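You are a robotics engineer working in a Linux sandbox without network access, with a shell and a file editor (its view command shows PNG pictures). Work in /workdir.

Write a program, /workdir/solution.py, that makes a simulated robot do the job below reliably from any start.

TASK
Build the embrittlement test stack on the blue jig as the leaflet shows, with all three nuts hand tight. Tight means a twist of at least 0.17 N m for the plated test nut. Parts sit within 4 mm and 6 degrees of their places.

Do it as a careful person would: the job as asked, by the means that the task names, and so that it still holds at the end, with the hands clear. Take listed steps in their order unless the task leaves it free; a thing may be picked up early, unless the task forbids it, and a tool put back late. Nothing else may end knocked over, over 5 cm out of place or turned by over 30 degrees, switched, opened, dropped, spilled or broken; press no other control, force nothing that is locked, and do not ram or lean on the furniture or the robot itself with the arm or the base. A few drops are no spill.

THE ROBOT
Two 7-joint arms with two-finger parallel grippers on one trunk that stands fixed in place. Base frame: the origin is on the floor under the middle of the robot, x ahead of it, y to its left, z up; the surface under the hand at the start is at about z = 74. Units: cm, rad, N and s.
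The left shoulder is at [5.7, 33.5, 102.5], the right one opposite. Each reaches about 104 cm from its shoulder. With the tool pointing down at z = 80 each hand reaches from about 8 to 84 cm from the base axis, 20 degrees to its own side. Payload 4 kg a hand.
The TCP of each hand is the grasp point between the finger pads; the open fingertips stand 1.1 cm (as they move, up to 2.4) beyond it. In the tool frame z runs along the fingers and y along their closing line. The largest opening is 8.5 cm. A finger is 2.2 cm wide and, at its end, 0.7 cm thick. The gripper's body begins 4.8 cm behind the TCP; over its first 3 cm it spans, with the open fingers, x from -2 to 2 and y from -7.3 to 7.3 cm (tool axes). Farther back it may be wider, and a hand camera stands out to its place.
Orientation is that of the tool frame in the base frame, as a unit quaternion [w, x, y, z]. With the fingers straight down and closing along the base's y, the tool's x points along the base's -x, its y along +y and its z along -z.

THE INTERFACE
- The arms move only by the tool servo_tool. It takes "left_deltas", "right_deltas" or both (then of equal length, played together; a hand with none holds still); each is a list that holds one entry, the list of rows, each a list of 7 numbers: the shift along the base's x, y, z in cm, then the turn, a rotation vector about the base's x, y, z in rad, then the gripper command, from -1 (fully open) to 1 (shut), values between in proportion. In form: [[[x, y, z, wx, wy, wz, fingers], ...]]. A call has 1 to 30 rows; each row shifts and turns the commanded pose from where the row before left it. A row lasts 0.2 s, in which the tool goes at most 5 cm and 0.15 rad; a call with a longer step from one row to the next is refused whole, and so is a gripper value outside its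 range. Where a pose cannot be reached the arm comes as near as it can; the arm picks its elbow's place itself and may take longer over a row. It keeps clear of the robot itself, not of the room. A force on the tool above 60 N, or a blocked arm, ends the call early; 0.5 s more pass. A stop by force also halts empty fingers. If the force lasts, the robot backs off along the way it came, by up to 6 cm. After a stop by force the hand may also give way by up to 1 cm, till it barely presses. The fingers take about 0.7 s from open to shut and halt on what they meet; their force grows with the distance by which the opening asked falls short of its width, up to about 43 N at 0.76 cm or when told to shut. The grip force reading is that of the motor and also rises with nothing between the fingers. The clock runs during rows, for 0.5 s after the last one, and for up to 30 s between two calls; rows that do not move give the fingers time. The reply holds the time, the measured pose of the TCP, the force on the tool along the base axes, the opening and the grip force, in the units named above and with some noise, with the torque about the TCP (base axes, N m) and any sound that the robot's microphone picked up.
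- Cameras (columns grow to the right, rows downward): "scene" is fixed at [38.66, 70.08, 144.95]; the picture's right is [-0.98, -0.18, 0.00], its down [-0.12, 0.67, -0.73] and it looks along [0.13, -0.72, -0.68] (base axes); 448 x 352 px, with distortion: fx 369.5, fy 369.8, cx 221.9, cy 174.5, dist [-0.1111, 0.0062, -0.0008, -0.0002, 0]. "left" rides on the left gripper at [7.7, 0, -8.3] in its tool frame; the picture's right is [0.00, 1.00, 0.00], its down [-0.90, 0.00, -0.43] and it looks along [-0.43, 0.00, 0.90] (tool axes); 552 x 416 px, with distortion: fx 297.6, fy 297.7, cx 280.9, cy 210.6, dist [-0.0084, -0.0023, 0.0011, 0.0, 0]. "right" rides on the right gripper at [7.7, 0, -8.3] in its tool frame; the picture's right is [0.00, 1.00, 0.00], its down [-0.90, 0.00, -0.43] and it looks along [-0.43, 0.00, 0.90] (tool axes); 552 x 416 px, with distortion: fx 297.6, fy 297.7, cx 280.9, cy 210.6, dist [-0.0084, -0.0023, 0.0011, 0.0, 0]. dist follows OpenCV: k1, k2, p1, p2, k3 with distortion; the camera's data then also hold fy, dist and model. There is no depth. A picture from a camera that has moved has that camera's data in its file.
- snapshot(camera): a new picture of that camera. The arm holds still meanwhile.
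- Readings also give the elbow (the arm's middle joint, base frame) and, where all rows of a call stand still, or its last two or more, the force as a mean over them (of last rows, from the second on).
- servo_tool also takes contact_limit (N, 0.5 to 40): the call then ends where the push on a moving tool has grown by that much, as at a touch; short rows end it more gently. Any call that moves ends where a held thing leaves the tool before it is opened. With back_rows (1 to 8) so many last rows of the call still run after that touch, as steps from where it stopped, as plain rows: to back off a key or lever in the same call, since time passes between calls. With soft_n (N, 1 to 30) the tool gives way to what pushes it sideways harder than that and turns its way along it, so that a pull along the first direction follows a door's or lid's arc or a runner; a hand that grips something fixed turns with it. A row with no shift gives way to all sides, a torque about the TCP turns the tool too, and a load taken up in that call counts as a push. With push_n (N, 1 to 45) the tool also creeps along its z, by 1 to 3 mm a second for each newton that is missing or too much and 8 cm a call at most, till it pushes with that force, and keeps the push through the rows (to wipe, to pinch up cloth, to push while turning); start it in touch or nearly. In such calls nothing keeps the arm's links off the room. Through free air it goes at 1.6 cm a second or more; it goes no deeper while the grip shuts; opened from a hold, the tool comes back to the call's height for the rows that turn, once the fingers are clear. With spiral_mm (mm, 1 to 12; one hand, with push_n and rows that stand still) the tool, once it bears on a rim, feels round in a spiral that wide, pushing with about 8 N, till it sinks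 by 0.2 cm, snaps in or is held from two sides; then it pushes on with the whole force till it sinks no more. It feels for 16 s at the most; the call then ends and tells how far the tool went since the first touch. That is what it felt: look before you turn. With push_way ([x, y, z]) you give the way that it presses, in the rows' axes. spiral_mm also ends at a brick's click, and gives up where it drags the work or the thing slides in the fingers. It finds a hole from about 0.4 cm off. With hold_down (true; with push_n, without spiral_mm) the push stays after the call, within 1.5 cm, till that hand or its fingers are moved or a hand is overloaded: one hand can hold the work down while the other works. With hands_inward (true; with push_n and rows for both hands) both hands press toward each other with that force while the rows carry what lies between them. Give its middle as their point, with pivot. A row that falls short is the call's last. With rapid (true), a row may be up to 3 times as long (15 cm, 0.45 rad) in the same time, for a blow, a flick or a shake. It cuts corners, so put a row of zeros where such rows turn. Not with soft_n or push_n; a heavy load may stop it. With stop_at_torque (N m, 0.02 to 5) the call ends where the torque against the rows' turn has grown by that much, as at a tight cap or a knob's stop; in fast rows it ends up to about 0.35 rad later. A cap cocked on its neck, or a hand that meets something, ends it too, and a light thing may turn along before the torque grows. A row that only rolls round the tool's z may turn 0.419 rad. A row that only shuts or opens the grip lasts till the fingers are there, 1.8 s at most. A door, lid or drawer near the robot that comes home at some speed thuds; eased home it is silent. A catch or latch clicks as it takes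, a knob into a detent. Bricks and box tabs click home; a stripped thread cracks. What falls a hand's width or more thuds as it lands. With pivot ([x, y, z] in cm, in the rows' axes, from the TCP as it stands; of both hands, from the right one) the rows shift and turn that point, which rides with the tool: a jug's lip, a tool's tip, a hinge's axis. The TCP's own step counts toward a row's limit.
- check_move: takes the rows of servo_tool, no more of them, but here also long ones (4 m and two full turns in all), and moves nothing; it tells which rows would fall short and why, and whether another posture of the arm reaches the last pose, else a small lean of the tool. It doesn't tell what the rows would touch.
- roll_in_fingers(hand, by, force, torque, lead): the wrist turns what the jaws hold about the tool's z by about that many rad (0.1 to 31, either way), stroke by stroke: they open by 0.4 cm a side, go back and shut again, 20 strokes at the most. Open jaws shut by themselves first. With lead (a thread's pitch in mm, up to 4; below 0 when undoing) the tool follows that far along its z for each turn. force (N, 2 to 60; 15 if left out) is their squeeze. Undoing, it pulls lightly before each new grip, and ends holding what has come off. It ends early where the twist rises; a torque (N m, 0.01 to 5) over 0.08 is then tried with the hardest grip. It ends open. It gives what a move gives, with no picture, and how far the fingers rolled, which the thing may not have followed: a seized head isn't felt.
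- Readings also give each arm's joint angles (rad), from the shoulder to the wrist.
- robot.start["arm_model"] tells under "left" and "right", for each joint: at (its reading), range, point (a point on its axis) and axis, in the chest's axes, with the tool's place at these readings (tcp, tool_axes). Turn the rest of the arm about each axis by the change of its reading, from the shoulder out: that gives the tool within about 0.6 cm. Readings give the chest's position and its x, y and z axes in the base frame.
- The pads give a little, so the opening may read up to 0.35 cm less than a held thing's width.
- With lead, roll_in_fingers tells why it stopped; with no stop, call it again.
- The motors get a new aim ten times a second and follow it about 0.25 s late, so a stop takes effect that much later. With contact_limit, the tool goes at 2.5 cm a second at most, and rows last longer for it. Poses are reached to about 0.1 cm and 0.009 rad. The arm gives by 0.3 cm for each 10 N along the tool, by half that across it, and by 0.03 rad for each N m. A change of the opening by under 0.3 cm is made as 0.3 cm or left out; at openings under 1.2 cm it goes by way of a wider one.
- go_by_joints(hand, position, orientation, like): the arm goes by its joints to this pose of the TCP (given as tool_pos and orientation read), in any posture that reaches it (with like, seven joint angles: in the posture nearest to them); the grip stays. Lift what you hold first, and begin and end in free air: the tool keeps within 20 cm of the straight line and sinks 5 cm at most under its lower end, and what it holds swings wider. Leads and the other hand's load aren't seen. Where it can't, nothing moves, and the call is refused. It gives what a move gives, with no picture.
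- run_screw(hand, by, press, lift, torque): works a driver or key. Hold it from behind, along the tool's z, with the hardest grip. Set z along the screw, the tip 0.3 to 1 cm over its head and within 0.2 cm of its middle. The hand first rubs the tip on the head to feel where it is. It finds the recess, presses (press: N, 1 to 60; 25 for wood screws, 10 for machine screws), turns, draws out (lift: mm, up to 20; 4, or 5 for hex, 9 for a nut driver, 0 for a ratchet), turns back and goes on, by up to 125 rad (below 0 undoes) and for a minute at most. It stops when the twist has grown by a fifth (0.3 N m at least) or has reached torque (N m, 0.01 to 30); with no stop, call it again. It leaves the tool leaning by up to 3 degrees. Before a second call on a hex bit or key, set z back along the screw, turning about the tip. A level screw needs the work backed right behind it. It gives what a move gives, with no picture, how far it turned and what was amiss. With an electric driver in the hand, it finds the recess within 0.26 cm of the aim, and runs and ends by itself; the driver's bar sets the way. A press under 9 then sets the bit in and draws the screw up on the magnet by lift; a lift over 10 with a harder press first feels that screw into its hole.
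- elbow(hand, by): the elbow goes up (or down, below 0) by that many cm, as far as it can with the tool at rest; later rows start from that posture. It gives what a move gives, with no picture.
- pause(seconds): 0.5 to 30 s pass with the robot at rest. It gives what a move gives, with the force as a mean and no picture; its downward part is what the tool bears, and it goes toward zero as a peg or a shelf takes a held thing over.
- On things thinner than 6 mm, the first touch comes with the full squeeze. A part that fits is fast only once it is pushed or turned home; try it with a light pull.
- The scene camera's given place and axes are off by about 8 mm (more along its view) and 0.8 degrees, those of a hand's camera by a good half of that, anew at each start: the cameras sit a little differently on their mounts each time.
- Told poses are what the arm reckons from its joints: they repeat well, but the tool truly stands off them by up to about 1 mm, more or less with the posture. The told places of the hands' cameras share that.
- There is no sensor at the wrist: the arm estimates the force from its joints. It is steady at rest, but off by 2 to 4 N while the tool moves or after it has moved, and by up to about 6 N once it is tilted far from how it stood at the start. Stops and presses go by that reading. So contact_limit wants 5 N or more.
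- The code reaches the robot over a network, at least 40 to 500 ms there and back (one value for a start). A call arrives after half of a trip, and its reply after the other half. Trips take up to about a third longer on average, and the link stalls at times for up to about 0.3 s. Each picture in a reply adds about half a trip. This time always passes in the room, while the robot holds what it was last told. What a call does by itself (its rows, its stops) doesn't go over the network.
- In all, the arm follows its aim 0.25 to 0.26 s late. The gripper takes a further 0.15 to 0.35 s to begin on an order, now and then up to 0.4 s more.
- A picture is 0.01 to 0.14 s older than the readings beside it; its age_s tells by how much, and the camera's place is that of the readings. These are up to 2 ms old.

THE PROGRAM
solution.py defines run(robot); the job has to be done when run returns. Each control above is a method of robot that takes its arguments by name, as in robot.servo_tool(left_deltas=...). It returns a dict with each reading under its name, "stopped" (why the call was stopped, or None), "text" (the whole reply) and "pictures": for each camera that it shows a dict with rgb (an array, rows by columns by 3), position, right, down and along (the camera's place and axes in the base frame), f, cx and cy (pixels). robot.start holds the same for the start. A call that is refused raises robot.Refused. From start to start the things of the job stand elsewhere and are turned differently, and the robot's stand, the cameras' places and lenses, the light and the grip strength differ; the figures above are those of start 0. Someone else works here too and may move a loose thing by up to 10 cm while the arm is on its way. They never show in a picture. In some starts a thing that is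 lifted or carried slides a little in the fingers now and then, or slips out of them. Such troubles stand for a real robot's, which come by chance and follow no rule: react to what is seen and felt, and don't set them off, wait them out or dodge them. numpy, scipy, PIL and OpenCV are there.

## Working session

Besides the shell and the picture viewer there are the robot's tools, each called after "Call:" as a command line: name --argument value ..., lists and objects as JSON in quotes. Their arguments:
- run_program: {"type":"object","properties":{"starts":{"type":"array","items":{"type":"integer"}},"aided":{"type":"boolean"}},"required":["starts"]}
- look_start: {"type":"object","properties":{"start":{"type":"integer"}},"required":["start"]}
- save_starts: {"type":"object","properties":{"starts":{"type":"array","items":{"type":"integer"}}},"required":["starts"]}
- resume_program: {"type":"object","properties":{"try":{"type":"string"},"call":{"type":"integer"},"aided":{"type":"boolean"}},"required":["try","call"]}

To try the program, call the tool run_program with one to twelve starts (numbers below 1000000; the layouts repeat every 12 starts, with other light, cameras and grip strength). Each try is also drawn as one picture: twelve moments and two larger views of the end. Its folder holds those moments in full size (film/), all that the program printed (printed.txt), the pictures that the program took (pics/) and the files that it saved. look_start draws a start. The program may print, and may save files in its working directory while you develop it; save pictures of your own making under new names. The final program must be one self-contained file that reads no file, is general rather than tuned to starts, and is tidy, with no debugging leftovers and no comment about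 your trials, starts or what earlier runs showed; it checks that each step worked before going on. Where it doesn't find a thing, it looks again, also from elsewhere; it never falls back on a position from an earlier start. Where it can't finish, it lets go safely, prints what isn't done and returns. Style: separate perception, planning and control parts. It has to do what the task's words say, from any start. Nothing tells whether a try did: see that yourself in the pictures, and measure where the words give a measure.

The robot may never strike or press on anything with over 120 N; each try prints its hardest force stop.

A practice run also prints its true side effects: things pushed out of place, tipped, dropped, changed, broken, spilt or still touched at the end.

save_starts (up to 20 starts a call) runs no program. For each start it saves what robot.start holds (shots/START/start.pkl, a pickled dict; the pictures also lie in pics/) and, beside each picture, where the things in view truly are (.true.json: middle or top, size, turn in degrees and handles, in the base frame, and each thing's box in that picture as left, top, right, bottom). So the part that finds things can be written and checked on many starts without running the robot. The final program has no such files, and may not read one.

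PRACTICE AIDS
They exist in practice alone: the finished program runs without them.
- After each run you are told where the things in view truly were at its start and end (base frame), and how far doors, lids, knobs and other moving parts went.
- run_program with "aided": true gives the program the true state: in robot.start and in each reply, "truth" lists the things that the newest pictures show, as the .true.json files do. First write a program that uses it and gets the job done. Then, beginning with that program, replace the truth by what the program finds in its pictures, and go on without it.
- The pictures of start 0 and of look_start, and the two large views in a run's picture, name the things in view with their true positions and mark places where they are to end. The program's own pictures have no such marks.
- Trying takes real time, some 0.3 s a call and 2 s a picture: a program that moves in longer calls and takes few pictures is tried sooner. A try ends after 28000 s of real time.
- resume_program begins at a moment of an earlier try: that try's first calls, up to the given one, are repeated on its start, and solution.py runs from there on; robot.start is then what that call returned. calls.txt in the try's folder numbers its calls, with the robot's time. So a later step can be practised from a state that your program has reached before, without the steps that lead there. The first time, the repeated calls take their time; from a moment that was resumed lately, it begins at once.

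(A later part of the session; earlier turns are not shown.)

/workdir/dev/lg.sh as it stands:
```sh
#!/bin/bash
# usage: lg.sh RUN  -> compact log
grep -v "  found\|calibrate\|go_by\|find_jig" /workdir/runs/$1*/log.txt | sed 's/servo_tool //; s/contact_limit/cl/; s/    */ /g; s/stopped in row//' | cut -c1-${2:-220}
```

Call:
run_program --starts '[24,25,30,20,33,23]' --aided true

```text
start 24: the program ran to its end; ended at 1237 s after 582 calls; force stops 0; side effects: none; picture: runs/015_start24/film.png
truly, at the start (base frame, cm): hardened plate middle [69.5, 5.0, 76.3], turned -90.0 degrees; hardened plate middle [69.5, -15.0, 76.3], turned -90.0 degrees; plated test bolt middle [52.4, -8.1, 77.7], turned 179.0 degrees; spacer sleeve middle [75.0, 23.6, 76.2], turned 140.0 degrees; hardened washer middle [58.0, -20.5, 76.0], turned -90.0 degrees; plated test bolt middle [57.8, 32.2, 75.0], turned -63.0 degrees; spacer sleeve middle [67.5, 18.5, 76.2], turned 35.0 degrees; hardened washer middle [58.0, -27.0, 76.0], turned -90.0 degrees; plated test bolt middle [50.2, 26.0, 77.7], turned 162.0 degrees; spacer sleeve middle [44.0, 2.3, 75.2], turned -112.0 degrees; hardened washer middle [58.0, -33.5, 76.0], turned -90.0 degrees; plated test nut middle [74.2, -34.5, 75.7], turned -150.0 degrees; plated test nut middle [53.0, -31.4, 75.3], turned 103.0 degrees; plated test nut middle [67.2, -42.1, 74.7], turned 68.0 degrees; bolt jig middle [59.5, -5.0, 76.3], turned -90.0 degrees; beige kit board middle [66.5, -5.0, 75.0], turned -90.0 degrees
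truly, at the end (base frame, cm): hardened plate middle [67.0, -12.5, 76.1], turned -88.0 degrees; hardened washer middle [58.0, -20.5, 76.0], turned -90.0 degrees; hardened washer middle [58.0, -27.0, 76.0], turned -90.0 degrees; hardened washer middle [58.0, -33.5, 76.0], turned -90.0 degrees; plated test nut middle [74.2, -34.5, 75.7], turned -150.0 degrees; plated test nut middle [53.0, -31.5, 75.3], turned 108.0 degrees; plated test nut middle [67.2, -42.1, 74.7], turned 68.0 degrees
Trying anew: INJECTED drop of bolt
Trying anew: INJECTED drop of plate
Trying anew: the sleeve is not to be seen where it was
Trying anew: INJECTED drop of sleeve
Trying anew: INJECTED drop of plate
Trying anew: no plate is to be found within reach
Not done: the upper plate, the washers, the nuts (no plate is to be found within reach)
calls 582 sim 1236.8 real 1714 cpu 201 MB 601

start 25: the program ran to its end; ended at 1241 s after 568 calls; force stops 0; side effects: none; picture: runs/015_start25/film.png
truly, at the start (base frame, cm): hardened plate middle [69.5, 5.0, 76.3], turned -90.0 degrees; hardened plate middle [69.5, -15.0, 76.3], turned -90.0 degrees; plated test bolt middle [46.1, -12.8, 77.7], turned -130.0 degrees; spacer sleeve middle [75.6, 8.0, 76.2], turned 92.0 degrees; hardened washer middle [58.0, -20.5, 76.0], turned -90.0 degrees; plated test bolt middle [48.2, 24.0, 75.0], turned -83.0 degrees; spacer sleeve middle [73.7, 22.0, 76.2], turned -96.0 degrees; hardened washer middle [58.0, -27.0, 76.0], turned -90.0 degrees; plated test bolt middle [62.6, 10.3, 78.7], turned 170.0 degrees; spacer sleeve middle [71.7, 30.8, 75.2], turned -35.0 degrees; hardened washer middle [58.0, -33.5, 76.0], turned -90.0 degrees; plated test nut middle [72.7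, -25.9, 75.7], turned -18.0 degrees; plated test nut middle [58.2, -41.9, 74.7], turned 119.0 degrees; plated test nut middle [66.6, -33.6, 75.7], turned 135.0 degrees; blue t-shirt middle [66.2, 42.2, 78.4], its own corners (two of the hem, then the upper outer ends) [[67.0, 32.8, 74.3], [64.4, 43.2, 74.2], [79.1, 34.1, 75.2], [60.3, 35.3, 74.1]], the middle of its top edge [69.4, 53.2, 74.5], 12% lying open; bolt jig middle [59.5, -5.0, 76.3], turned -90.0 degrees
truly, at the end (base frame, cm): hardened plate middle [66.5, 2.2, 76.0], turned -90.0 degrees; hardened plate middle [59.5, -5.0, 78.3], turned -89.0 degrees; plated test bolt middle [59.5, 0.5, 80.5], turned -152.0 degrees; spacer sleeve middle [59.5, 0.5, 80.0], turned 0.0 degrees; hardened washer middle [58.0, -20.5, 76.0], turned -90.0 degrees; plated test bolt middle [59.5, -10.5, 80.5], turned -88.0 degrees; spacer sleeve middle [59.5, -4.9, 80.0], turned -125.0 degrees; hardened washer middle [58.0, -27.0, 76.0], turned -90.0 degrees; plated test bolt middle [59.5, -5.0, 80.5], turned 150.0 degrees; spacer sleeve middle [59.5, -10.5, 80.0], turned -151.0 degrees; hardened washer middle [58.0, -33.5, 76.0], turned -90.0 degrees; plated test nut middle [72.7, -25.9, 75.7], turned -18.0 degrees; plated test nut middle [58.2, -41.9, 74.7], turned 119.0 degrees; plated test nut middle [66.6, -33.6, 75.7], turned 135.0 degrees
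Trying anew: INJECTED drop of bolt
Trying anew: the bolt slipped out of the right hand
Trying anew: INJECTED drop of plate
Trying anew: INJECTED drop of sleeve
Trying anew: the sleeve slipped out of the right hand
Trying anew: no plate is to be found within reach
Not done: the upper plate, the washers, the nuts (no plate is to be found within reach)
calls 568 sim 1240.7 real 1741 cpu 243 MB 602

start 30: the program ran to its end; ended at 1466 s after 665 calls; force stops 0; side effects: none; picture: runs/015_start30/film.png
truly, at the start (base frame, cm): hardened plate middle [64.5, 15.0, 76.3], turned -90.0 degrees; hardened plate middle [64.5, -5.0, 76.3], turned -90.0 degrees; plated test bolt middle [58.9, 20.6, 78.7], turned 1.0 degrees; spacer sleeve middle [39.9, 35.5, 75.2], turned -47.0 degrees; hardened washer middle [53.0, -10.5, 76.0], turned -90.0 degrees; plated test bolt middle [60.3, 27.7, 78.7], turned 144.0 degrees; spacer sleeve middle [71.0, 19.2, 76.2], turned -43.0 degrees; hardened washer middle [53.0, -17.0, 76.0], turned -90.0 degrees; plated test bolt middle [72.3, 35.2, 78.7], turned 65.0 degrees; spacer sleeve middle [58.2, 35.7, 76.2], turned -162.0 degrees; hardened washer middle [53.0, -23.5, 76.0], turned -90.0 degrees; plated test nut middle [69.3, -29.6, 75.2], turned -176.0 degrees; plated test nut middle [71.7, -12.5, 75.7], turned -63.0 degrees; plated test nut middle [46.3, 1.5, 74.7], turned 6.0 degrees; bolt jig middle [54.5, 5.0, 76.3], turned -90.0 degrees; beige kit board middle [61.5, 5.0, 75.0], turned -90.0 degrees
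truly, at the end (base frame, cm): hardened plate middle [61.4, 7.7, 76.0], turned -95.0 degrees; hardened plate middle [54.5, 5.0, 78.3], turned -90.0 degrees; plated test bolt middle [54.5, -0.5, 80.5], turned -31.0 degrees; spacer sleeve middle [54.5, 5.0, 80.0], turned 104.0 degrees; hardened washer middle [53.0, -10.5, 76.0], turned -90.0 degrees; plated test bolt middle [54.5, 10.5, 80.5], turned -91.0 degrees; spacer sleeve middle [54.5, -0.5, 80.0], turned -73.0 degrees; hardened washer middle [53.0, -17.0, 76.0], turned -90.0 degrees; plated test bolt middle [54.5, 5.0, 80.5], turned -149.0 degrees; spacer sleeve middle [54.5, 10.6, 80.0], turned 139.0 degrees; hardened washer middle [53.0, -23.5, 76.0], turned -90.0 degrees; plated test nut middle [69.3, -29.6, 75.2], turned -176.0 degrees; plated test nut middle [71.7, -12.5, 75.7], turned -63.0 degrees; plated test nut middle [45.9, 1.3, 74.7], turned 9.0 degrees; yellow duster middle [56.7, -43.9, 75.8], its own corners [[60.4, -36.7, 74.1], [64.5, -48.1, 74.1], [59.3, -51.4, 75.6], [48.5, -44.9, 74.1]], 23% lying open; blue t-shirt middle [61.3, 52.2, 78.4], its own corners (two of the hem, then the upper outer ends) [[62.0, 42.8, 74.3], [59.4, 53.2, 74.2], [74.1, 44.1, 75.2], [55.3, 45.3, 74.1]], the middle of its top edge [64.4, 63.2, 74.5], 12% lying open
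Trying anew: INJECTED drop of bolt
Trying anew: INJECTED drop of plate
Trying anew: INJECTED drop of sleeve
Trying anew: no plate is to be found within reach
Not done: the upper plate, the washers, the nuts (no plate is to be found within reach)
calls 665 sim 1465.9 real 2050 cpu 281 MB 599

start 20: the program ran to its end; ended at 1698 s after 643 calls; force stops 0; side effects: none; picture: runs/015_start20/film.png
truly, at the start (base frame, cm): hardened plate middle [69.5, 15.0, 76.3], turned -90.0 degrees; hardened plate middle [69.5, -5.0, 76.3], turned -90.0 degrees; plated test bolt middle [78.1, 34.4, 78.7], turned 167.0 degrees; spacer sleeve middle [50.6, 2.8, 75.2], turned 124.0 degrees; hardened washer middle [58.0, -10.5, 76.0], turned -90.0 degrees; plated test bolt middle [64.2, 36.2, 78.7], turned 148.0 degrees; spacer sleeve middle [62.6, 18.9, 76.2], turned -77.0 degrees; hardened washer middle [58.0, -17.0, 76.0], turned -90.0 degrees; plated test bolt middle [77.3, 23.9, 78.7], turned 23.0 degrees; spacer sleeve middle [39.3, 32.4, 75.2], turned -25.0 degrees; hardened washer middle [58.0, -23.5, 76.0], turned -90.0 degrees; plated test nut middle [56.4, -29.8, 74.7], turned -122.0 degrees; plated test nut middle [63.3, -30.2, 74.7], turned 51.0 degrees; plated test nut middle [78.3, -24.7, 75.7], turned -26.0 degrees; bolt jig middle [59.5, 5.0, 76.3], turned -90.0 degrees; blue t-shirt middle [66.2, 52.2, 78.4], its own corners (two of the hem, then the upper outer ends) [[67.0, 42.8, 74.3], [64.4, 53.2, 74.2], [79.1, 44.1, 75.2], [60.3, 45.3, 74.1]], the middle of its top edge [69.4, 63.2, 74.5], 12% lying open
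truly, at the end (base frame, cm): hardened plate middle [59.6, 5.0, 81.8], turned -90.0 degrees; hardened plate middle [59.5, 5.0, 78.3], turned -90.0 degrees; plated test bolt middle [59.5, 5.0, 80.5], turned 146.0 degrees; hardened washer middle [59.6, 5.0, 82.5], turned -77.0 degrees; plated test bolt middle [59.5, 10.5, 80.5], turned 85.0 degrees; hardened washer middle [59.6, 10.5, 82.5], turned 88.0 degrees; plated test bolt middle [59.5, -0.5, 80.5], turned -94.0 degrees; hardened washer middle [59.6, -0.5, 82.5], turned -72.0 degrees; plated test nut middle [59.5, -0.5, 83.4], turned -4.0 degrees; plated test nut middle [59.5, 5.0, 83.4], turned 136.0 degrees; plated test nut middle [59.5, 10.5, 83.4], turned 148.0 degrees
Trying anew: INJECTED drop of bolt
Trying anew: INJECTED drop of plate
Trying anew: INJECTED drop of sleeve
Trying anew: INJECTED drop of plate
Trying anew: INJECTED drop of washer
Trying anew: the fingers did not close on the washer
Trying anew: INJECTED drop of nut
The stack is built and its three nuts are tight.
calls 643 sim 1698.1 real 3380 cpu 246 MB 606

start 33: the program ran to its end; ended at 1389 s after 614 calls; force stops 0; side effects: none; picture: runs/015_start33/film.png
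truly, at the start (base frame, cm): hardened plate middle [64.5, 15.0, 76.3], turned -90.0 degrees; hardened plate middle [64.5, -5.0, 76.3], turned -90.0 degrees; plated test bolt middle [49.3, 42.4, 77.7], turned 97.0 degrees; spacer sleeve middle [69.7, 37.6, 76.2], turned 110.0 degrees; hardened washer middle [53.0, -10.5, 76.0], turned -90.0 degrees; plated test bolt middle [60.9, 32.4, 78.7], turned -64.0 degrees; spacer sleeve middle [53.0, 37.6, 76.2], turned 176.0 degrees; hardened washer middle [53.0, -17.0, 76.0], turned -90.0 degrees; plated test bolt middle [70.9, 18.2, 78.7], turned -46.0 degrees; spacer sleeve middle [75.2, 31.8, 75.8], turned -141.0 degrees; hardened washer middle [53.0, -23.5, 76.0], turned -90.0 degrees; plated test nut middle [70.3, -25.8, 75.7], turned -40.0 degrees; plated test nut middle [50.2, -29.6, 74.7], turned 117.0 degrees; plated test nut middle [64.5, -26.4, 75.7], turned -150.0 degrees; bolt jig middle [54.5, 5.0, 76.3], turned -90.0 degrees; blue t-shirt middle [61.3, 52.2, 78.4], its own corners (two of the hem, then the upper outer ends) [[62.0, 42.8, 74.3], [59.4, 53.2, 74.2], [74.1, 44.1, 75.2], [55.3, 45.3, 74.1]], the middle of its top edge [64.4, 63.2, 74.5], 12% lying open
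truly, at the end (base frame, cm): hardened plate middle [60.2, 10.7, 75.5], turned -88.0 degrees; hardened plate middle [54.5, 5.0, 78.3], turned -90.0 degrees; plated test bolt middle [54.5, -0.5, 80.5], turned 29.0 degrees; spacer sleeve middle [54.5, -0.5, 80.0], turned 64.0 degrees; hardened washer middle [53.0, -10.5, 76.0], turned -90.0 degrees; plated test bolt middle [54.5, 5.0, 80.5], turned -150.0 degrees; spacer sleeve middle [54.5, 10.5, 80.0], turned 131.0 degrees; hardened washer middle [53.0, -17.0, 76.0], turned -90.0 degrees; plated test bolt middle [54.5, 10.5, 80.5], turned -31.0 degrees; spacer sleeve middle [54.6, 4.9, 80.0], turned 122.0 degrees; hardened washer middle [53.0, -23.5, 76.0], turned -90.0 degrees; plated test nut middle [70.3, -25.8, 75.7], turned -40.0 degrees; plated test nut middle [50.2, -29.6, 74.7], turned 117.0 degrees; plated test nut middle [64.5, -26.4, 75.7], turned -150.0 degrees; yellow duster middle [56.7, -43.9, 75.8], its own corners [[60.4, -36.7, 74.1], [64.5, -48.1, 74.1], [59.3, -51.4, 75.6], [48.5, -44.9, 74.1]], 23% lying open; blue t-shirt middle [61.3, 52.2, 78.4], its own corners (two of the hem, then the upper outer ends) [[62.0, 42.8, 74.3], [59.4, 53.2, 74.2], [74.1, 44.1, 75.2], [55.3, 45.3, 74.1]], the middle of its top edge [64.4, 63.2, 74.5], 12% lying open
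Trying anew: INJECTED drop of bolt
Trying anew: the bolt slipped out of the left hand
Trying anew: INJECTED drop of plate
Trying anew: the plate slipped out of the right hand
Trying anew: INJECTED drop of sleeve
Trying anew: INJECTED drop of plate
Trying anew: the plate slipped out of the left hand
Trying anew: no plate is to be found within reach
Not done: the upper plate, the washers, the nuts (no plate is to be found within reach)
calls 614 sim 1388.8 real 2004 cpu 284 MB 601

start 23: the program ran to its end; ended at 1219 s after 500 calls; force stops 0; side effects: none; picture: runs/015_start23/film.png
truly, at the start (base frame, cm): hardened plate middle [64.5, 5.0, 76.3], turned -90.0 degrees; hardened plate middle [64.5, -15.0, 76.3], turned -90.0 degrees; plated test bolt middle [70.9, -0.7, 78.7], turned -72.0 degrees; spacer sleeve middle [58.8, 13.8, 76.2], turned -117.0 degrees; hardened washer middle [53.0, -20.5, 76.0], turned -90.0 degrees; plated test bolt middle [35.4, 11.8, 77.7], turned 13.0 degrees; spacer sleeve middle [59.8, 20.3, 76.2], turned 22.0 degrees; hardened washer middle [53.0, -27.0, 76.0], turned -90.0 degrees; plated test bolt middle [71.7, 30.9, 77.7], turned 117.0 degrees; spacer sleeve middle [49.7, 24.9, 76.2], turned 178.0 degrees; hardened washer middle [53.0, -33.5, 76.0], turned -90.0 degrees; plated test nut middle [47.6, 0.0, 74.7], turned -69.0 degrees; plated test nut middle [71.3, -11.2, 75.7], turned -75.0 degrees; plated test nut middle [71.0, -33.0, 75.7], turned 123.0 degrees; bolt jig middle [54.5, -5.0, 76.3], turned -90.0 degrees; blue t-shirt middle [61.3, 42.2, 78.4], its own corners (two of the hem, then the upper outer ends) [[62.0, 32.8, 74.3], [59.4, 43.2, 74.2], [74.1, 34.1, 75.2], [55.3, 35.3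, 74.1]], the middle of its top edge [64.4, 53.2, 74.5], 12% lying open
truly, at the end (base frame, cm): hardened plate middle [61.9, 2.6, 76.1], turned -92.0 degrees; hardened plate middle [54.4, -5.1, 78.3], turned -90.0 degrees; plated test bolt middle [54.5, -10.5, 80.5], turned -90.0 degrees; spacer sleeve middle [54.5, -5.1, 80.0], turned -178.0 degrees; hardened washer middle [53.0, -20.5, 76.0], turned -90.0 degrees; plated test bolt middle [54.5, 0.5, 80.5], turned 30.0 degrees; spacer sleeve middle [54.5, 0.4, 80.0], turned -34.0 degrees; hardened washer middle [53.0, -27.0, 76.0], turned -90.0 degrees; plated test bolt middle [54.5, -5.0, 80.5], turned 29.0 degrees; spacer sleeve middle [54.4, -10.6, 80.0], turned 28.0 degrees; hardened washer middle [53.0, -33.5, 76.0], turned -90.0 degrees; plated test nut middle [47.6, 0.0, 74.7], turned -69.0 degrees; plated test nut middle [71.3, -11.2, 75.7], turned -75.0 degrees; plated test nut middle [71.0, -33.0, 75.7], turned 123.0 degrees; yellow duster middle [56.7, -53.9, 75.8], its own corners [[60.4, -46.7, 74.1], [64.5, -58.1, 74.1], [59.3, -61.4, 75.6], [48.5, -54.9, 74.1]], 23% lying open; blue t-shirt middle [61.3, 42.2, 78.4], its own corners (two of the hem, then the upper outer ends) [[62.0, 32.8, 74.3], [59.4, 43.2, 74.2], [74.1, 34.1, 75.2], [55.3, 35.3, 74.1]], the middle of its top edge [64.4, 53.2, 74.5], 12% lying open
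Trying anew: INJECTED drop of bolt
Trying anew: the bolt slipped out of the left hand
Trying anew: INJECTED drop of plate
Trying anew: INJECTED drop of sleeve
Trying anew: no plate is to be found within reach
Not done: the upper plate, the washers, the nuts (no plate is to be found within reach)
calls 500 sim 1218.7 real 1793 cpu 270 MB 600
```

```bash
cd /workdir; for s in 24 25 30 33 23; do echo "=== $s"; dev/lg.sh 015_start$s 250 | grep -A9 "INJECT plate" | grep -v "in_seat\|find_fallen\|recover\|MISHAP" | cut -c1-260; dev/lg.sh 015_start$s 250 | tail -4; done
```

```text
=== 24
[210  417  730] INJECT plate row 3 of 8
[220  439  761] examine [65.78  1.25 75.41] ('plate', 25) [218, 220] ['plate[ 69.48 -15.08  76.21] t0 y90 s1.16 e25.8 err[-0.02 -0.08 -0.09] tilt 0 yaw -90.0', 'plate[67.26  2.17 76.01] t16 y88 s0.96 e22.8 err[-0.04 -0.03  0.01] tilt 16 yaw -92.0']
[220  439  761] inspected ['bolt[ 59.43 -10.52  80.41] t0 y-90 s1.12 e8.1', 'bolt[59.41  0.48 80.41] t0 y-90 s1.11 e9.2', 'bolt[59.42 -5.02 80.41] t0 y-89 s1.19 e9.2']
[224  450  771] examine [67.26  2.17 76.01] ('plate',) [222, 224] ['plate[67.27  2.18 76.01] t16 y88 s0.98 e26.2 err[-0.03 -0.02  0.01] tilt 16 yaw -92.0']
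[226  454  775] grasp right plate[67.27  2.18 76.01] t16 y88 s0.98 e26.2 tcp [66.69  2.52 78.08] lean 19 spin 141 open 4.7 w 4.0 slack 6.0 seat
[230  463  784] {'cl': 8.0} [66.61, 2.56, 78.12] gap 4.73 F [-1.0, 0.1, -1.0]  
[232  466  792] picked gap 4.0 load [-0. -0. 2.21] err[-0.1 0.01 -0.05] tilt 16 yaw -93.0
--
[376  724 1128] INJECT plate row 4 of 8
[386  739 1149] examine [ 64.47 -10.09  75.41] ('plate', 25) [384, 386] ['plate[ 66.89 -12.49  75.84] t16 y92 s0.97 e25.4 err[-0.11  0.01 -0.26] tilt 17 yaw -88.0']
[386  739 1149] inspected ['bolt[ 59.43 -10.52  80.41] t0 y-90 s1.12 e8.1', 'bolt[59.41  0.48 80.41] t0 y-90 s1.11 e9.2', 'bolt[59.42 -5.02 80.41] t0 y-89 s1.19 e9.2', 'plate[59.42 -5.02 78.16] t0 y-90 s0.88 e0.0', 'sleeve[59.41  0.48 79.91] t0 y-90 
[390  746 1156] examine [ 66.89 -12.49  75.84] ('plate',) [388, 390] ['plate[ 66.87 -12.53  75.82] t16 y92 s1.00 e23.9 err[-0.13 -0.03 -0.28] tilt 17 yaw -88.0']
[400  764 1177] sweep right (33, (120, 30), 0) [392, 394, 396, 398, 400]
[404  779 1205] examine [ 66.87 -12.53  75.82] ('plate',) [402, 404] ['plate[ 66.85 -12.49  75.88] t16 y92 s1.04 e25.4 err[-0.15  0.01 -0.22] tilt 17 yaw -88.0']
[575 1213 1695] sweep left (26, (210, 30), 5) [567, 569, 571, 573, 575]
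[575 1213 1699] find_fallen plate [567, 569, 571, 573, 575] ['plate[ 66.87 -12.46  75.92] t17 y92 s0.96 e24.1']
[580 1230 1710] examine [ 66.87 -12.46  75.92] ('plate',) [578, 580] ['plate[ 66.87 -12.47  75.91] t17 y92 s1.05 e26.2 err[-0.13  0.03 -0.19] tilt 17 yaw -88.0']
[582 1237 1714] end
=== 25
[220  434  757] INJECT plate row 7 of 8
[230  455  782] examine [59.51 -4.97 75.47] ('plate', 25) [228, 230] ['plate[ 69.52 -14.91  76.24] t0 y90 s0.82 e13.9 err[ 0.02  0.09 -0.06] tilt 0 yaw -90.0', 'plate[66.53  2.29 75.84] t16 y91 s0.90 e18.0 err[ 0.03  0.09 -0.16] tilt 16 yaw -90.0']
[230  455  782] inspected ['bolt[59.48  0.5  80.47] t0 y-91 s1.13 e9.9', 'bolt[59.5  -5. 80.47] t0 y-89 s1.15 e9.2', 'bolt[ 59.53 -10.5 80.47] t0 y-88 s1.13 e8.5']
[234  464  792] examine [66.53  2.29 75.84] ('plate',) [232, 234] ['plate[66.46  2.2  76.05] t18 y91 s0.99 e24.6 err[-0.04 -0. 0.05] tilt 16 yaw -90.0']
[240  478  808] examine [ 69.52 -14.91  76.24] ('plate',) [238, 240] ['plate[ 69.52 -15. 76.26] t0 y90 s1.07 e30.1 err[ 0.02  0. -0.04] tilt 0 yaw -90.0']
[241  478  808] grasp right plate[ 69.52 -15. 76.26] t0 y90 s1.07 e30.1 tcp [ 69.52 -15. 78.07] lean 0 spin 106 open 5.8 w 4.0 slack 6.8 seat
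[245  484  812] {'cl': 8.0} [69.53, -15.1, 78.09] gap 5.83 F [-3.3, -0.2, -0.9]  
[562 1216 1719] sweep right (26, (210, 30), 5) [554, 556, 558, 560, 562]
[562 1216 1727] find_fallen plate [554, 556, 558, 560, 562] ['plate[66.45  2.18 75.93] t16 y91 s0.99 e25.9']
[566 1230 1735] examine [66.45  2.18 75.93] ('plate',) [564, 566] ['plate[66.49  2.19 76.02] t17 y91 s1.07 e29.9 err[-0.01 -0.01  0.02] tilt 16 yaw -90.0']
[568 1241 1741] end
=== 30
[188  376  703] INJECT plate row 7 of 8
[198  393  746] examine [54.48  4.99 75.43] ('plate', 25) [196, 198] ['plate[64.29 -5.06 75.99] t2 y84 s1.02 e17.9 err[ 0.09  0.04 -0.31] tilt 0 yaw -97.0', 'plate[61.43  7.85 75.9 ] t4 y85 s0.68 e9.6 err[ 0.03  0.15 -0.1 ] tilt 176 yaw -95.0']
[202  420  771] examine [54.48  4.99 75.43] ('plate', 31) [200, 202] ['plate[64.18 -5.05 76.1 ] t1 y83 s1.15 e25.8 err[-0.02  0.05 -0.2 ] tilt 0 yaw -97.0', 'plate[61.4 7.86 75.85] t4 y85 s0.92 e21.0 err[-0. 0.16 -0.15] tilt 176 yaw -95.0']
[202  420  771] inspected ['bolt[54.46 -0.43 80.43] t0 y-92 s1.15 e8.9']
[212  442  797] sweep left (33, (120, 30), 0) [204, 206, 208, 210, 212]
[660 1446 2027] sweep left (26, (210, 30), 5) [652, 654, 656, 658, 660]
[660 1446 2035] find_fallen plate [652, 654, 656, 658, 660] ['plate[61.39  7.83 75.9 ] t5 y85 s1.07 e24.4']
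[664 1460 2045] examine [61.39  7.83 75.9 ] ('plate',) [662, 664] ['plate[61.37  7.77 75.92] t5 y85 s1.06 e29.5 err[-0.03  0.07 -0.08] tilt 176 yaw -95.0']
[665 1466 2050] end
=== 33
[215  452  846] INJECT plate row 3 of 8
[225  469  863] examine [60.82 -1.33 75.47] ('plate', 25) [223, 225] ['plate[64.55 15.03 76.23] t0 y90 s0.89 e18.3 err[ 0.05  0.03 -0.07] tilt 0 yaw -90.0', 'plate[62.73 -3.07 76.26] t0 y90 s1.00 e24.8 err[ 0.03  0.03 -0.04] tilt 0 yaw -90.0']
[225  469  863] inspected ['bolt[54.5  -0.5  80.47] t0 y-89 s1.07 e8.9', 'bolt[54.5  10.5  80.47] t0 y-91 s1.14 e8.9', 'bolt[54.5 5. 80.47] t0 y-91 s1.11 e9.0']
[229  476  870] examine [62.73 -3.07 76.26] ('plate',) [227, 229] ['plate[62.72 -3.08 76.26] t0 y90 s1.02 e24.9 err[ 0.02  0.02 -0.04] tilt 0 yaw -90.0']
[230  476  871] grasp right plate[62.72 -3.08 76.26] t0 y90 s1.02 e24.9 tcp [62.72 -3.08 78.07] lean 0 spin 118 open 5.8 w 4.0 slack 9.2 seat
[234  484  879] {'cl': 8.0} [62.69, -3.09, 78.12] gap 5.85 F [0.1, 1.0, 2.4]  
[236  487  887] {} [62.68, -3.11, 80.53] gap 2.96 F [0.6, -0.3, 1.5]  4 (right hand): the held thing left the tool 
--
[383  757 1245] INJECT plate row 2 of 8
[394  776 1266] examine [61.96 12.65 75.47] ('plate', 25) [392, 394] ['plate[64.45 15.09 76.25] t0 y90 s0.92 e20.8 err[ 0.05  0.09 -0.05] tilt 0 yaw -90.0']
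[394  776 1266] inspected ['bolt[54.5  -0.5  80.47] t0 y-89 s1.01 e8.0', 'bolt[54.5  10.5  80.47] t0 y-91 s1.10 e8.3', 'bolt[54.5 5. 80.47] t0 y-91 s1.01 e7.6', 'plate[54.5 5. 78.22] t0 y-89 s1.05 e0.0', 'sleeve[54.5  10.5  79.97] t0 y-90 s0.55 e0.0'
[398  783 1276] examine [64.45 15.09 76.25] ('plate',) [396, 398] ['plate[64.44 15.21 76.24] t0 y90 s0.91 e20.5 err[ 0.04  0.21 -0.06] tilt 0 yaw -90.0']
[399  783 1278] grasp left plate[64.44 15.21 76.24] t0 y90 s0.91 e20.5 tcp [64.44 15.21 78.06] lean 0 spin 107 open 5.8 w 4.0 slack 11.6 seat
[403  792 1285] {'cl': 8.0} [64.4, 15.12, 77.98] gap 5.85 F [-1.7, -2.1, -0.3]  
[405  795 1293] picked gap 4.0 load [ 0. -0. 1.79] err[ 0.04  0.11 -0.08] tilt 0 yaw -90.0
[607 1362 1977] sweep right (26, (210, 30), 5) [599, 601, 603, 605, 607]
[607 1362 1982] find_fallen plate [599, 601, 603, 605, 607] ['plate[60.2  10.67 75.38] t1 y91 s1.04 e28.7']
[612 1380 1997] examine [60.2  10.67 75.38] ('plate',) [610, 612] ['plate[60.2  10.69 75.38] t1 y91 s0.87 e18.6 err[ 0. -0.01 -0.12] tilt 0 yaw -88.0']
[614 1389 2004] end
=== 23
[162  335  674] INJECT plate row 3 of 8
[172  354  696] examine [60.77  1.25 75.47] ('plate', 25) [170, 172] ['plate[ 64.42 -15.04  76.24] t0 y90 s1.00 e21.0 err[-0.08 -0.04 -0.06] tilt 0 yaw -90.0', 'plate[61.9 2.58 76.09] t16 y88 s1.01 e27.5 err[ 0. -0.02 -0.01] tilt 18 yaw -92.0']
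[172  354  696] inspected ['bolt[54.41  0.48 80.47] t0 y-90 s0.85 e5.7', 'bolt[ 54.41 -10.52  80.47] t0 y-92 s0.98 e6.9', 'bolt[54.41 -5.02 80.47] t0 y-91 s1.07 e8.5']
[176  362  705] examine [61.9 2.58 76.09] ('plate',) [174, 176] ['plate[61.87  2.53 76.13] t20 y88 s1.03 e25.2 err[-0.03 -0.07  0.03] tilt 18 yaw -92.0']
[181  375  719] examine [ 64.42 -15.04  76.24] ('plate',) [179, 181] ['plate[ 64.41 -14.97  76.23] t0 y90 s1.03 e28.1 err[-0.09  0.03 -0.07] tilt 0 yaw -90.0']
[182  375  720] grasp right plate[ 64.41 -14.97  76.23] t0 y90 s1.03 e28.1 tcp [ 64.41 -14.97  78.05] lean 0 spin 108 open 5.8 w 4.0 slack 12.0 seat
[186  382  725] {'cl': 8.0} [64.41, -15.06, 78.05] gap 5.8 F [-0.6, -0.5, 0.7]  
[495 1195 1767] sweep right (26, (210, 30), 5) [487, 489, 491, 493, 495]
[495 1195 1777] find_fallen plate [487, 489, 491, 493, 495] ['plate[61.88  2.53 76.05] t19 y88 s1.08 e29.4']
[499 1213 1790] examine [61.88  2.53 76.05] ('plate',) [497, 499] ['plate[61.88  2.61 76.13] t19 y88 s1.13 e29.3 err[-0.02  0.01  0.03] tilt 18 yaw -92.0']
[500 1219 1793] end
```

```bash
cd /workdir && ls && wc -l src/* && cat build.sh && ls runs | tail -20 && cat src/a_head.py src/b_shapes.py
```

```text
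build.sh
dev
pics
runs
shots
solution.py
src
start0
v
  116 src/a_head.py
  264 src/b_shapes.py
  394 src/c_vision.py
  207 src/d_find.py
  165 src/e_world.py
  336 src/f_plan.py
  141 src/g_control.py
  430 src/h_job.py
 2053 total
#!/bin/bash
# usage: build.sh [extra files...]
cd /workdir; cat src/*.py "$@" > solution.py; python3 -m py_compile solution.py && wc -l solution.py; rm -rf __pycache__
011_start4
012_start12
012_start13
012_start15
012_start17
012_start21
012_start22
013_start12
013_start14
013_start15
013_start17
013_start19
013_start22
014_start12
015_start20
015_start23
015_start24
015_start25
015_start30
015_start33
"""Builds the embrittlement test stack on the blue jig.

Leaflet order: three bolts head down in the pockets, a plate, three sleeves, a plate,
three washers, three nuts turned hand tight. Lengths are in cm, angles in rad.

Parts of this file: geometry, shapes, perception, planning, control, the job.
"""
import heapq
import itertools
from collections import Counter, namedtuple
from functools import cached_property, lru_cache

import cv2
import numpy as np
from scipy import ndimage
from scipy.spatial import cKDTree
from scipy.spatial.transform import Rotation

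# ======================================================================================
# Geometry
# ======================================================================================

EX, EY, UP = np.eye(3)
DEG = np.pi / 180


def unit(v):
    v = np.asarray(v, float)
    return v / np.maximum(np.linalg.norm(v, axis=-1, keepdims=True), 1e-12)


def norm(v):
    return float(np.linalg.norm(v))


def rot(v):
    """Rotation matrix of a rotation vector."""
    return cv2.Rodrigues(np.asarray(v, float))[0]


def rotvec(R):
    return Rotation.from_matrix(R).as_rotvec()


def cross(a, b):
    return np.array([a[1] * b[2] - a[2] * b[1], a[2] * b[0] - a[0] * b[2], a[0] * b[1] - a[1] * b[0]])


def angle_between(a, b):
    return float(np.arctan2(norm(cross(a, b)), np.dot(a, b)))


def swing(a, b):
    """The smallest rotation that takes direction a to direction b."""
    return rot(unit(cross(a, b)) * angle_between(a, b))


def wrap(angle, period=2 * np.pi):
    return (angle + period / 2) % period - period / 2


def heading(angle):
    return np.array([np.cos(angle), np.sin(angle), 0.0])


def bearing(v):
    return float(np.arctan2(v[1], v[0]))


def grid(step, *halves):
    """Points a step apart that fill a box about the origin."""
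    axes = [np.arange(-int(half / step), int(half / step) + 1) * step for half in halves]
    return np.stack(np.meshgrid(*axes, indexing="ij"), -1).reshape(-1, len(halves))


class Pose:
    """Place p and axes R of a frame."""

    def __init__(self, p=(0, 0, 0), R=None):
        self.p = np.array(p, float)
        self.R = np.eye(3) if R is None else np.array(R, float)

    def __call__(self, points):
        return np.asarray(points, float) @ self.R.T + self.p

    def __matmul__(self, other):
        return Pose(self(other.p), self.R @ other.R)

    def local(self, points):
        return (np.asarray(points, float) - self.p) @ self.R

    def inverse(self):
        return Pose(-self.p @ self.R, self.R.T)

    def shifted(self, by):
        return Pose(self.p + by, self.R)

    def turned(self, R):
        return Pose(self.p, R @ self.R)

    def raised(self, by):
        return self.shifted(UP * by)

    def angle_to(self, other):
        return norm(rotvec(other.R @ self.R.T))

    @property
    def axis(self):
        return self.R[:, 2]

    @property
    def yaw(self):
        """Turn about the vertical that is left when the z axis is swung upright."""
        return bearing((swing(self.axis, UP) @ self.R)[:, 0])


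# ======================================================================================
# Shapes
# ======================================================================================

def regular_polygon(sides, across_flats):
    a = (np.arange(sides) + 0.5) * 2 * np.pi / sides
    return np.c_[np.cos(a), np.sin(a)] * across_flats / 2 / np.cos(np.pi / sides)


def rectangle(length, width):
    return np.array([[1, -1], [1, 1], [-1, 1], [-1, -1]]) * [length / 2, width / 2]


def convex_outline(points):
    return cv2.convexHull(np.float32(points))[:, 0].astype(float)


def at_height(outline, z):
    return np.c_[outline, np.full(len(outline), z)]


class Solid:
    """A convex prism along z."""

    def __init__(self, outline, low, high):
        sides = np.roll(outline, -1, 0) - outline
        self.side_normals = unit(np.c_[sides[:, 1], -sides[:, 0], np.zeros(len(sides))])
        self.normals = np.vstack([self.side_normals, UP, -UP])
        self.offsets = np.r_[np.sum(self.side_normals[:, :2] * outline, 1), high, -low]
        self.corners = np.vstack([at_height(outline, low), at_height(outline, high)])
        self.outline, self.low, self.high = outline, low, high

    def skin(self, spacing):
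        """Points all over its sides and ends."""
        def steps(a, b):
            return np.linspace(a, b, int(norm(b - a) / spacing) + 2)
        rim = np.vstack([steps(a, b)[:-1] for a, b in zip(self.outline, np.roll(self.outline, -1, 0))])
        middle = self.outline.mean(0)
        ends = [at_height(middle + share * (rim[::2] - middle), z) for share in (0.2, 0.6) for z in (self.low, self.high)]
        return np.vstack([at_height(rim, z) for z in steps(self.low, self.high)] + ends)

    def hides(self, points, eye, grow):
        """Which of the points lie behind this solid as seen from the eye."""
        room = self.offsets + grow - points @ self.normals.T
        rate = (eye - points) @ self.normals.T
        t = room / np.where(np.abs(rate) < 1e-9, 1e-9, rate)
        enters = np.where(rate < 0, t, 0).max(1)
        leaves = np.where(rate >= 0, t, 1).min(1)
        return np.maximum(enters, 0) < leaves

    def distance(self, points):
        """A lower bound of the points' distance from the solid; below 0 inside."""
        return (points @ self.normals.T - self.offsets).max(1)


class Shape:
    """Convex solids and the edges that show on them; the origin is the middle, z the axis."""

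    def __init__(self, spacing):
        self.spacing = spacing
        self.solids, self.barrels, self.holes = [], [], []
        self.edges = np.zeros((0, 13))      # place, tangent, two face normals, weight
        self.core = np.zeros((0, 3))        # points well inside the material

    def line(self, a, b, normal_a, normal_b, weight=1.0):
        count = max(2, round(norm(b - a) / self.spacing))
        t = (np.arange(count)[:, None] + 0.7) / (count + 0.4)
        rest = np.r_[unit(b - a), normal_a, normal_b, weight]
        self.edges = np.vstack([self.edges, np.c_[a + t * (b - a), np.tile(rest, (count, 1))]])

    def circle(self, radius, z, facing, rim=False, centre=(0, 0), weight=1.0):
        """A circle on a face that looks up (facing 1) or down; a rim also bounds a barrel."""
        count = round(2 * np.pi * radius / self.spacing)
        out = np.array([heading(a) for a in np.arange(count) * 2 * np.pi / count])
        face = np.tile(UP * facing, (count, 1))
        rows = np.c_[out * radius + [*centre, z], np.cross(UP, out), face, out if rim else face,
                     np.full(count, weight)]
        self.edges = np.vstack([self.edges, rows])
        return self

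    def outline(self, corners, z, weight=1.0):
        """A polygon on a face that looks up."""
        points = at_height(corners, z)
        for a, b in zip(points, np.roll(points, -1, 0)):
            self.line(a, b, UP, UP, weight)
        return self

    def block(self, corners, low, high, foot=1.0, sides=1.0, top=1.0):
        solid = Solid(corners, low, high)
        self.solids.append(solid)
        below, above, normals = at_height(corners, low), at_height(corners, high), solid.side_normals
        for i in range(len(corners)):
            self.line(above[i - 1], above[i], UP, normals[i - 1], top)
            self.line(below[i - 1], below[i], -UP, normals[i - 1], foot)
            self.line(below[i], above[i], normals[i - 1], normals[i], sides)
        return self

    def barrel(self, radius, low, high):
        self.solids.append(Solid(regular_polygon(12, 1.94 * radius), low, high))
        self.barrels.append((radius, low, high))
        return self

    def drilled(self, radius, x=0.0):
        self.holes.append((radius, x))
        return self

    def filled(self, radius, *heights):
        hoop = regular_polygon(10, 1.9 * radius)
        self.core = np.vstack([self.core] + [at_height(hoop, z) for z in heights])
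        return self

    @cached_property
    def corners(self):
        return np.vstack([solid.corners for solid in self.solids])

    @cached_property
    def skin(self):
        return np.vstack([solid.skin(0.7) for solid in self.solids])

    @cached_property
    def radius(self):
        return float(np.linalg.norm(self.corners, axis=1).max())

    def hides(self, points, eye, grow):
        return np.any([solid.hides(points, eye, grow) for solid in self.solids], 0)

    def distance(self, points):
        outside = np.min([solid.distance(points) for solid in self.solids], 0)
        return np.max([outside] + [radius - np.hypot(points[:, 0] - x, points[:, 1]) for radius, x in self.holes], 0)

    def seen_from(self, eye):
        """Places, tangents and weights of the edges that show from the eye (own frame)."""
        e = self.edges[self.edges[:, 12] > 0]
        sight = unit(eye - e[:, :3])
        shows = np.maximum(np.sum(sight * e[:, 6:9], 1), np.sum(sight * e[:, 9:12], 1)) > 0.12
        rows = [e[shows][:, [0, 1, 2, 3, 4, 5, 12]]]
        for radius, low, high in self.barrels:
            away = norm(eye[:2])
            if away > 1.3 * radius:
                count = max(1, round((high - low) * away / norm(eye) / self.spacing))
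                z = low + (np.arange(count) + 0.5) / count * (high - low)
                for side in (-1, 1):
                    x, y, _ = radius * heading(bearing(eye) + side * np.arccos(radius / away))
                    rows.append(np.array([[x, y, h, 0, 0, 1, 1] for h in z]))
        rows = np.vstack(rows)
        rows = rows[~self.hides(rows[:, :3], eye, -0.04)]
        return rows[:, :3], rows[:, 3:6], rows[:, 6]


PITCH = 5.5                 # from one bolt to the next
NUT_RUN = 1.2               # from where a nut meets the thread down to its washer
SLOTS = (-1, 0, 1)
HEXAGON = regular_polygon(6, 2.4)


def jig_shape():
    shape = Shape(0.45).block(rectangle(20, 6.96), -1.3, 0.45, foot=0.5, sides=0)
    shape.block(rectangle(17, 4.37), 0.45, 1.3, foot=0, sides=0)
    for slot in SLOTS:
        shape.outline(regular_polygon(6, 2.66) + [slot * PITCH, 0], 1.27, 0.6).drilled(1.4, slot * PITCH)
    shape.core = np.array([[x, y, 1.2] for x in (-8, -2.75, 2.75, 8) for y in (-1.6, 0, 1.6)])
    return shape


def plate_shape():
    shape = Shape(0.35).block(rectangle(15.6, 4), -0.5, 0.5, foot=0.6, sides=0.5, top=0.6)
    for slot in SLOTS:
        shape.drilled(0.92, slot * PITCH)
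        for facing in (-1, 1):
            shape.circle(0.92, 0.5 * facing, facing, centre=(slot * PITCH, 0))
    shape.core = np.array([[x, y, 0] for x in np.linspace(-7, 7, 9) for y in (-1.4, 1.4)])
    return shape


def bolt_shape():
    shape = Shape(0.2).block(HEXAGON, -3.75, -2.75, foot=0.5, sides=0.4).barrel(0.8, -2.75, 3.65)
    shape.circle(0.69, 3.74, 1, rim=True, weight=0.8).circle(0.78, -2.75, 1, weight=0.4)
    shape.circle(0.8, -0.05, 0, rim=True, weight=0.5)
    return shape.filled(0.95, -3.1).filled(0.4, -1.5, 0.8, 3)


def nut_shape():
    shape = Shape(0.18).block(HEXAGON, -0.75, 0.75, foot=0.8, sides=0.4, top=0.8)
    return shape.circle(0.78, 0.75, 1).circle(0.78, -0.75, -1).drilled(0.8).filled(1.0, -0.6, 0.6)


def tube_shape(outer, inner, height):
    shape = Shape(0.2).barrel(outer, -height / 2, height / 2).drilled(inner)
    for facing in (-1, 1):
        shape.circle(outer, facing * (height / 2 - 0.03), facing, rim=height > 1)
        shape.circle(inner, facing * height / 2, facing).filled((inner + outer) / 2, facing * height * 0.45)
    return shape


def ring_shape():
    shape = Shape(0.25).circle(1.87, 0.3, 1).circle(1.42, 0.3, 1).drilled(1.5).filled(1.65, 0.3)
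    shape.solids.append(Solid(regular_polygon(12, 3.7), -0.55, 0.3))
    return shape


def rails_shape():
    rail = rectangle(0.9, 5.2)
    return Shape(0.4).block(rail + [PITCH / 2, 0], -1.3, -0.5).block(rail - [PITCH / 2, 0], -1.3, -0.5)


def leaflet_shape():
    """The sloping card of the leaflet; x points backward, y up and z along its width."""
    profile = np.array([[-7.5, -13.0], [-7.0, -13.3], [8.0, 12.7], [7.5, 13.0]])
    card, shape = Solid(profile, -21, 21), Shape(1.2)
    shape.solids.append(card)
    face = card.corners[[0, 3, 7, 4]]
    for a, b in zip(face, np.roll(face, -1, 0)):
        shape.line(a, b, card.side_normals[3], card.side_normals[3])
    shape.core = np.array([[7.5 * up + 0.3, 13 * up, 21 * along] for up, along in grid(0.16, 1, 1)])
    shape.skin = np.array([[7.5 * up - 0.4, 13 * up, 21.5 * along / 1.5] for up, along in grid(0.075, 1.06, 1.51)])
    return shape


SHAPES = {
    "jig": jig_shape(), "plate": plate_shape(), "bolt": bolt_shape(), "nut": nut_shape(),
    "sleeve": tube_shape(1.47, 0.86, 2.5), "washer": tube_shape(1.66, 0.87, 0.4),
    "ring": ring_shape(), "rails": rails_shape(), "peg": Shape(0.4).barrel(0.9, -1.0, 0.2),
    "board": Shape(1.0).block(rectangle(66, 25), -0.5, 0.5, foot=0.3, sides=0), "leaflet": leaflet_shape(),
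}


def fingertip(gap):
    """How far the fingertips stand beyond the TCP at this opening."""
    lean = np.clip(0.656 - (8.5 - gap) / 11.43, -1, 1)
    return 5.715 * np.sqrt(1 - lean ** 2) - 3.28


ACROSS_TOOL = Pose(R=np.array([EY, UP, EX]).T)      # outlines in the tool's y and z, drawn out along its x


@lru_cache(maxsize=200)
def finger_solids(gap):
    """The finger and its linkage on the +y side, in ACROSS_TOOL axes."""
    y, z = gap / 2, fingertip(gap)
    finger = [(y, z), (y, z - 3.7), (y + 1.6, z - 3.7), (y + 1.2, z - 0.8), (y + 0.75, z)]
    wide = max(y + 3.1, 6.3)
    linkage = [(y, z - 3.7), (min(y, 0.8), -9.5), (wide, -9.5), (wide, -6.5), (y + 3.1, z - 4.7), (y + 1.6, z - 3.7)]
    return [Solid(np.array(finger), -1.1, 1.1), Solid(convex_outline(linkage), -1.9, 1.9)]


BODY_SOLIDS = [     # palm, wrist and camera, in ACROSS_TOOL axes
    Solid(rectangle(8.0, 4.0) + [0, -6.8], -2.0, 2.0),
    Solid(rectangle(9.0, 26.0) + [0, -20.8], -4.4, 4.4),
    Solid(rectangle(7.0, 5.5) + [0, -10.25], 2.0, 9.5),
]


def hand_corners(gap):
    """The corners of the hand at this opening, in the tool frame."""
    corners = ACROSS_TOOL(np.vstack([solid.corners for solid in finger_solids(gap) + BODY_SOLIDS]))
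    return np.vstack([corners, corners * [1, -1, 1]])


def hand_distance(points, gap):
    """How far each point (tool frame) is from the hand at least; below 0 inside."""
    across = np.c_[np.abs(points[:, 1]), points[:, 2], points[:, 0]]
    return np.min([solid.distance(across) for solid in finger_solids(gap) + BODY_SOLIDS], 0)
```

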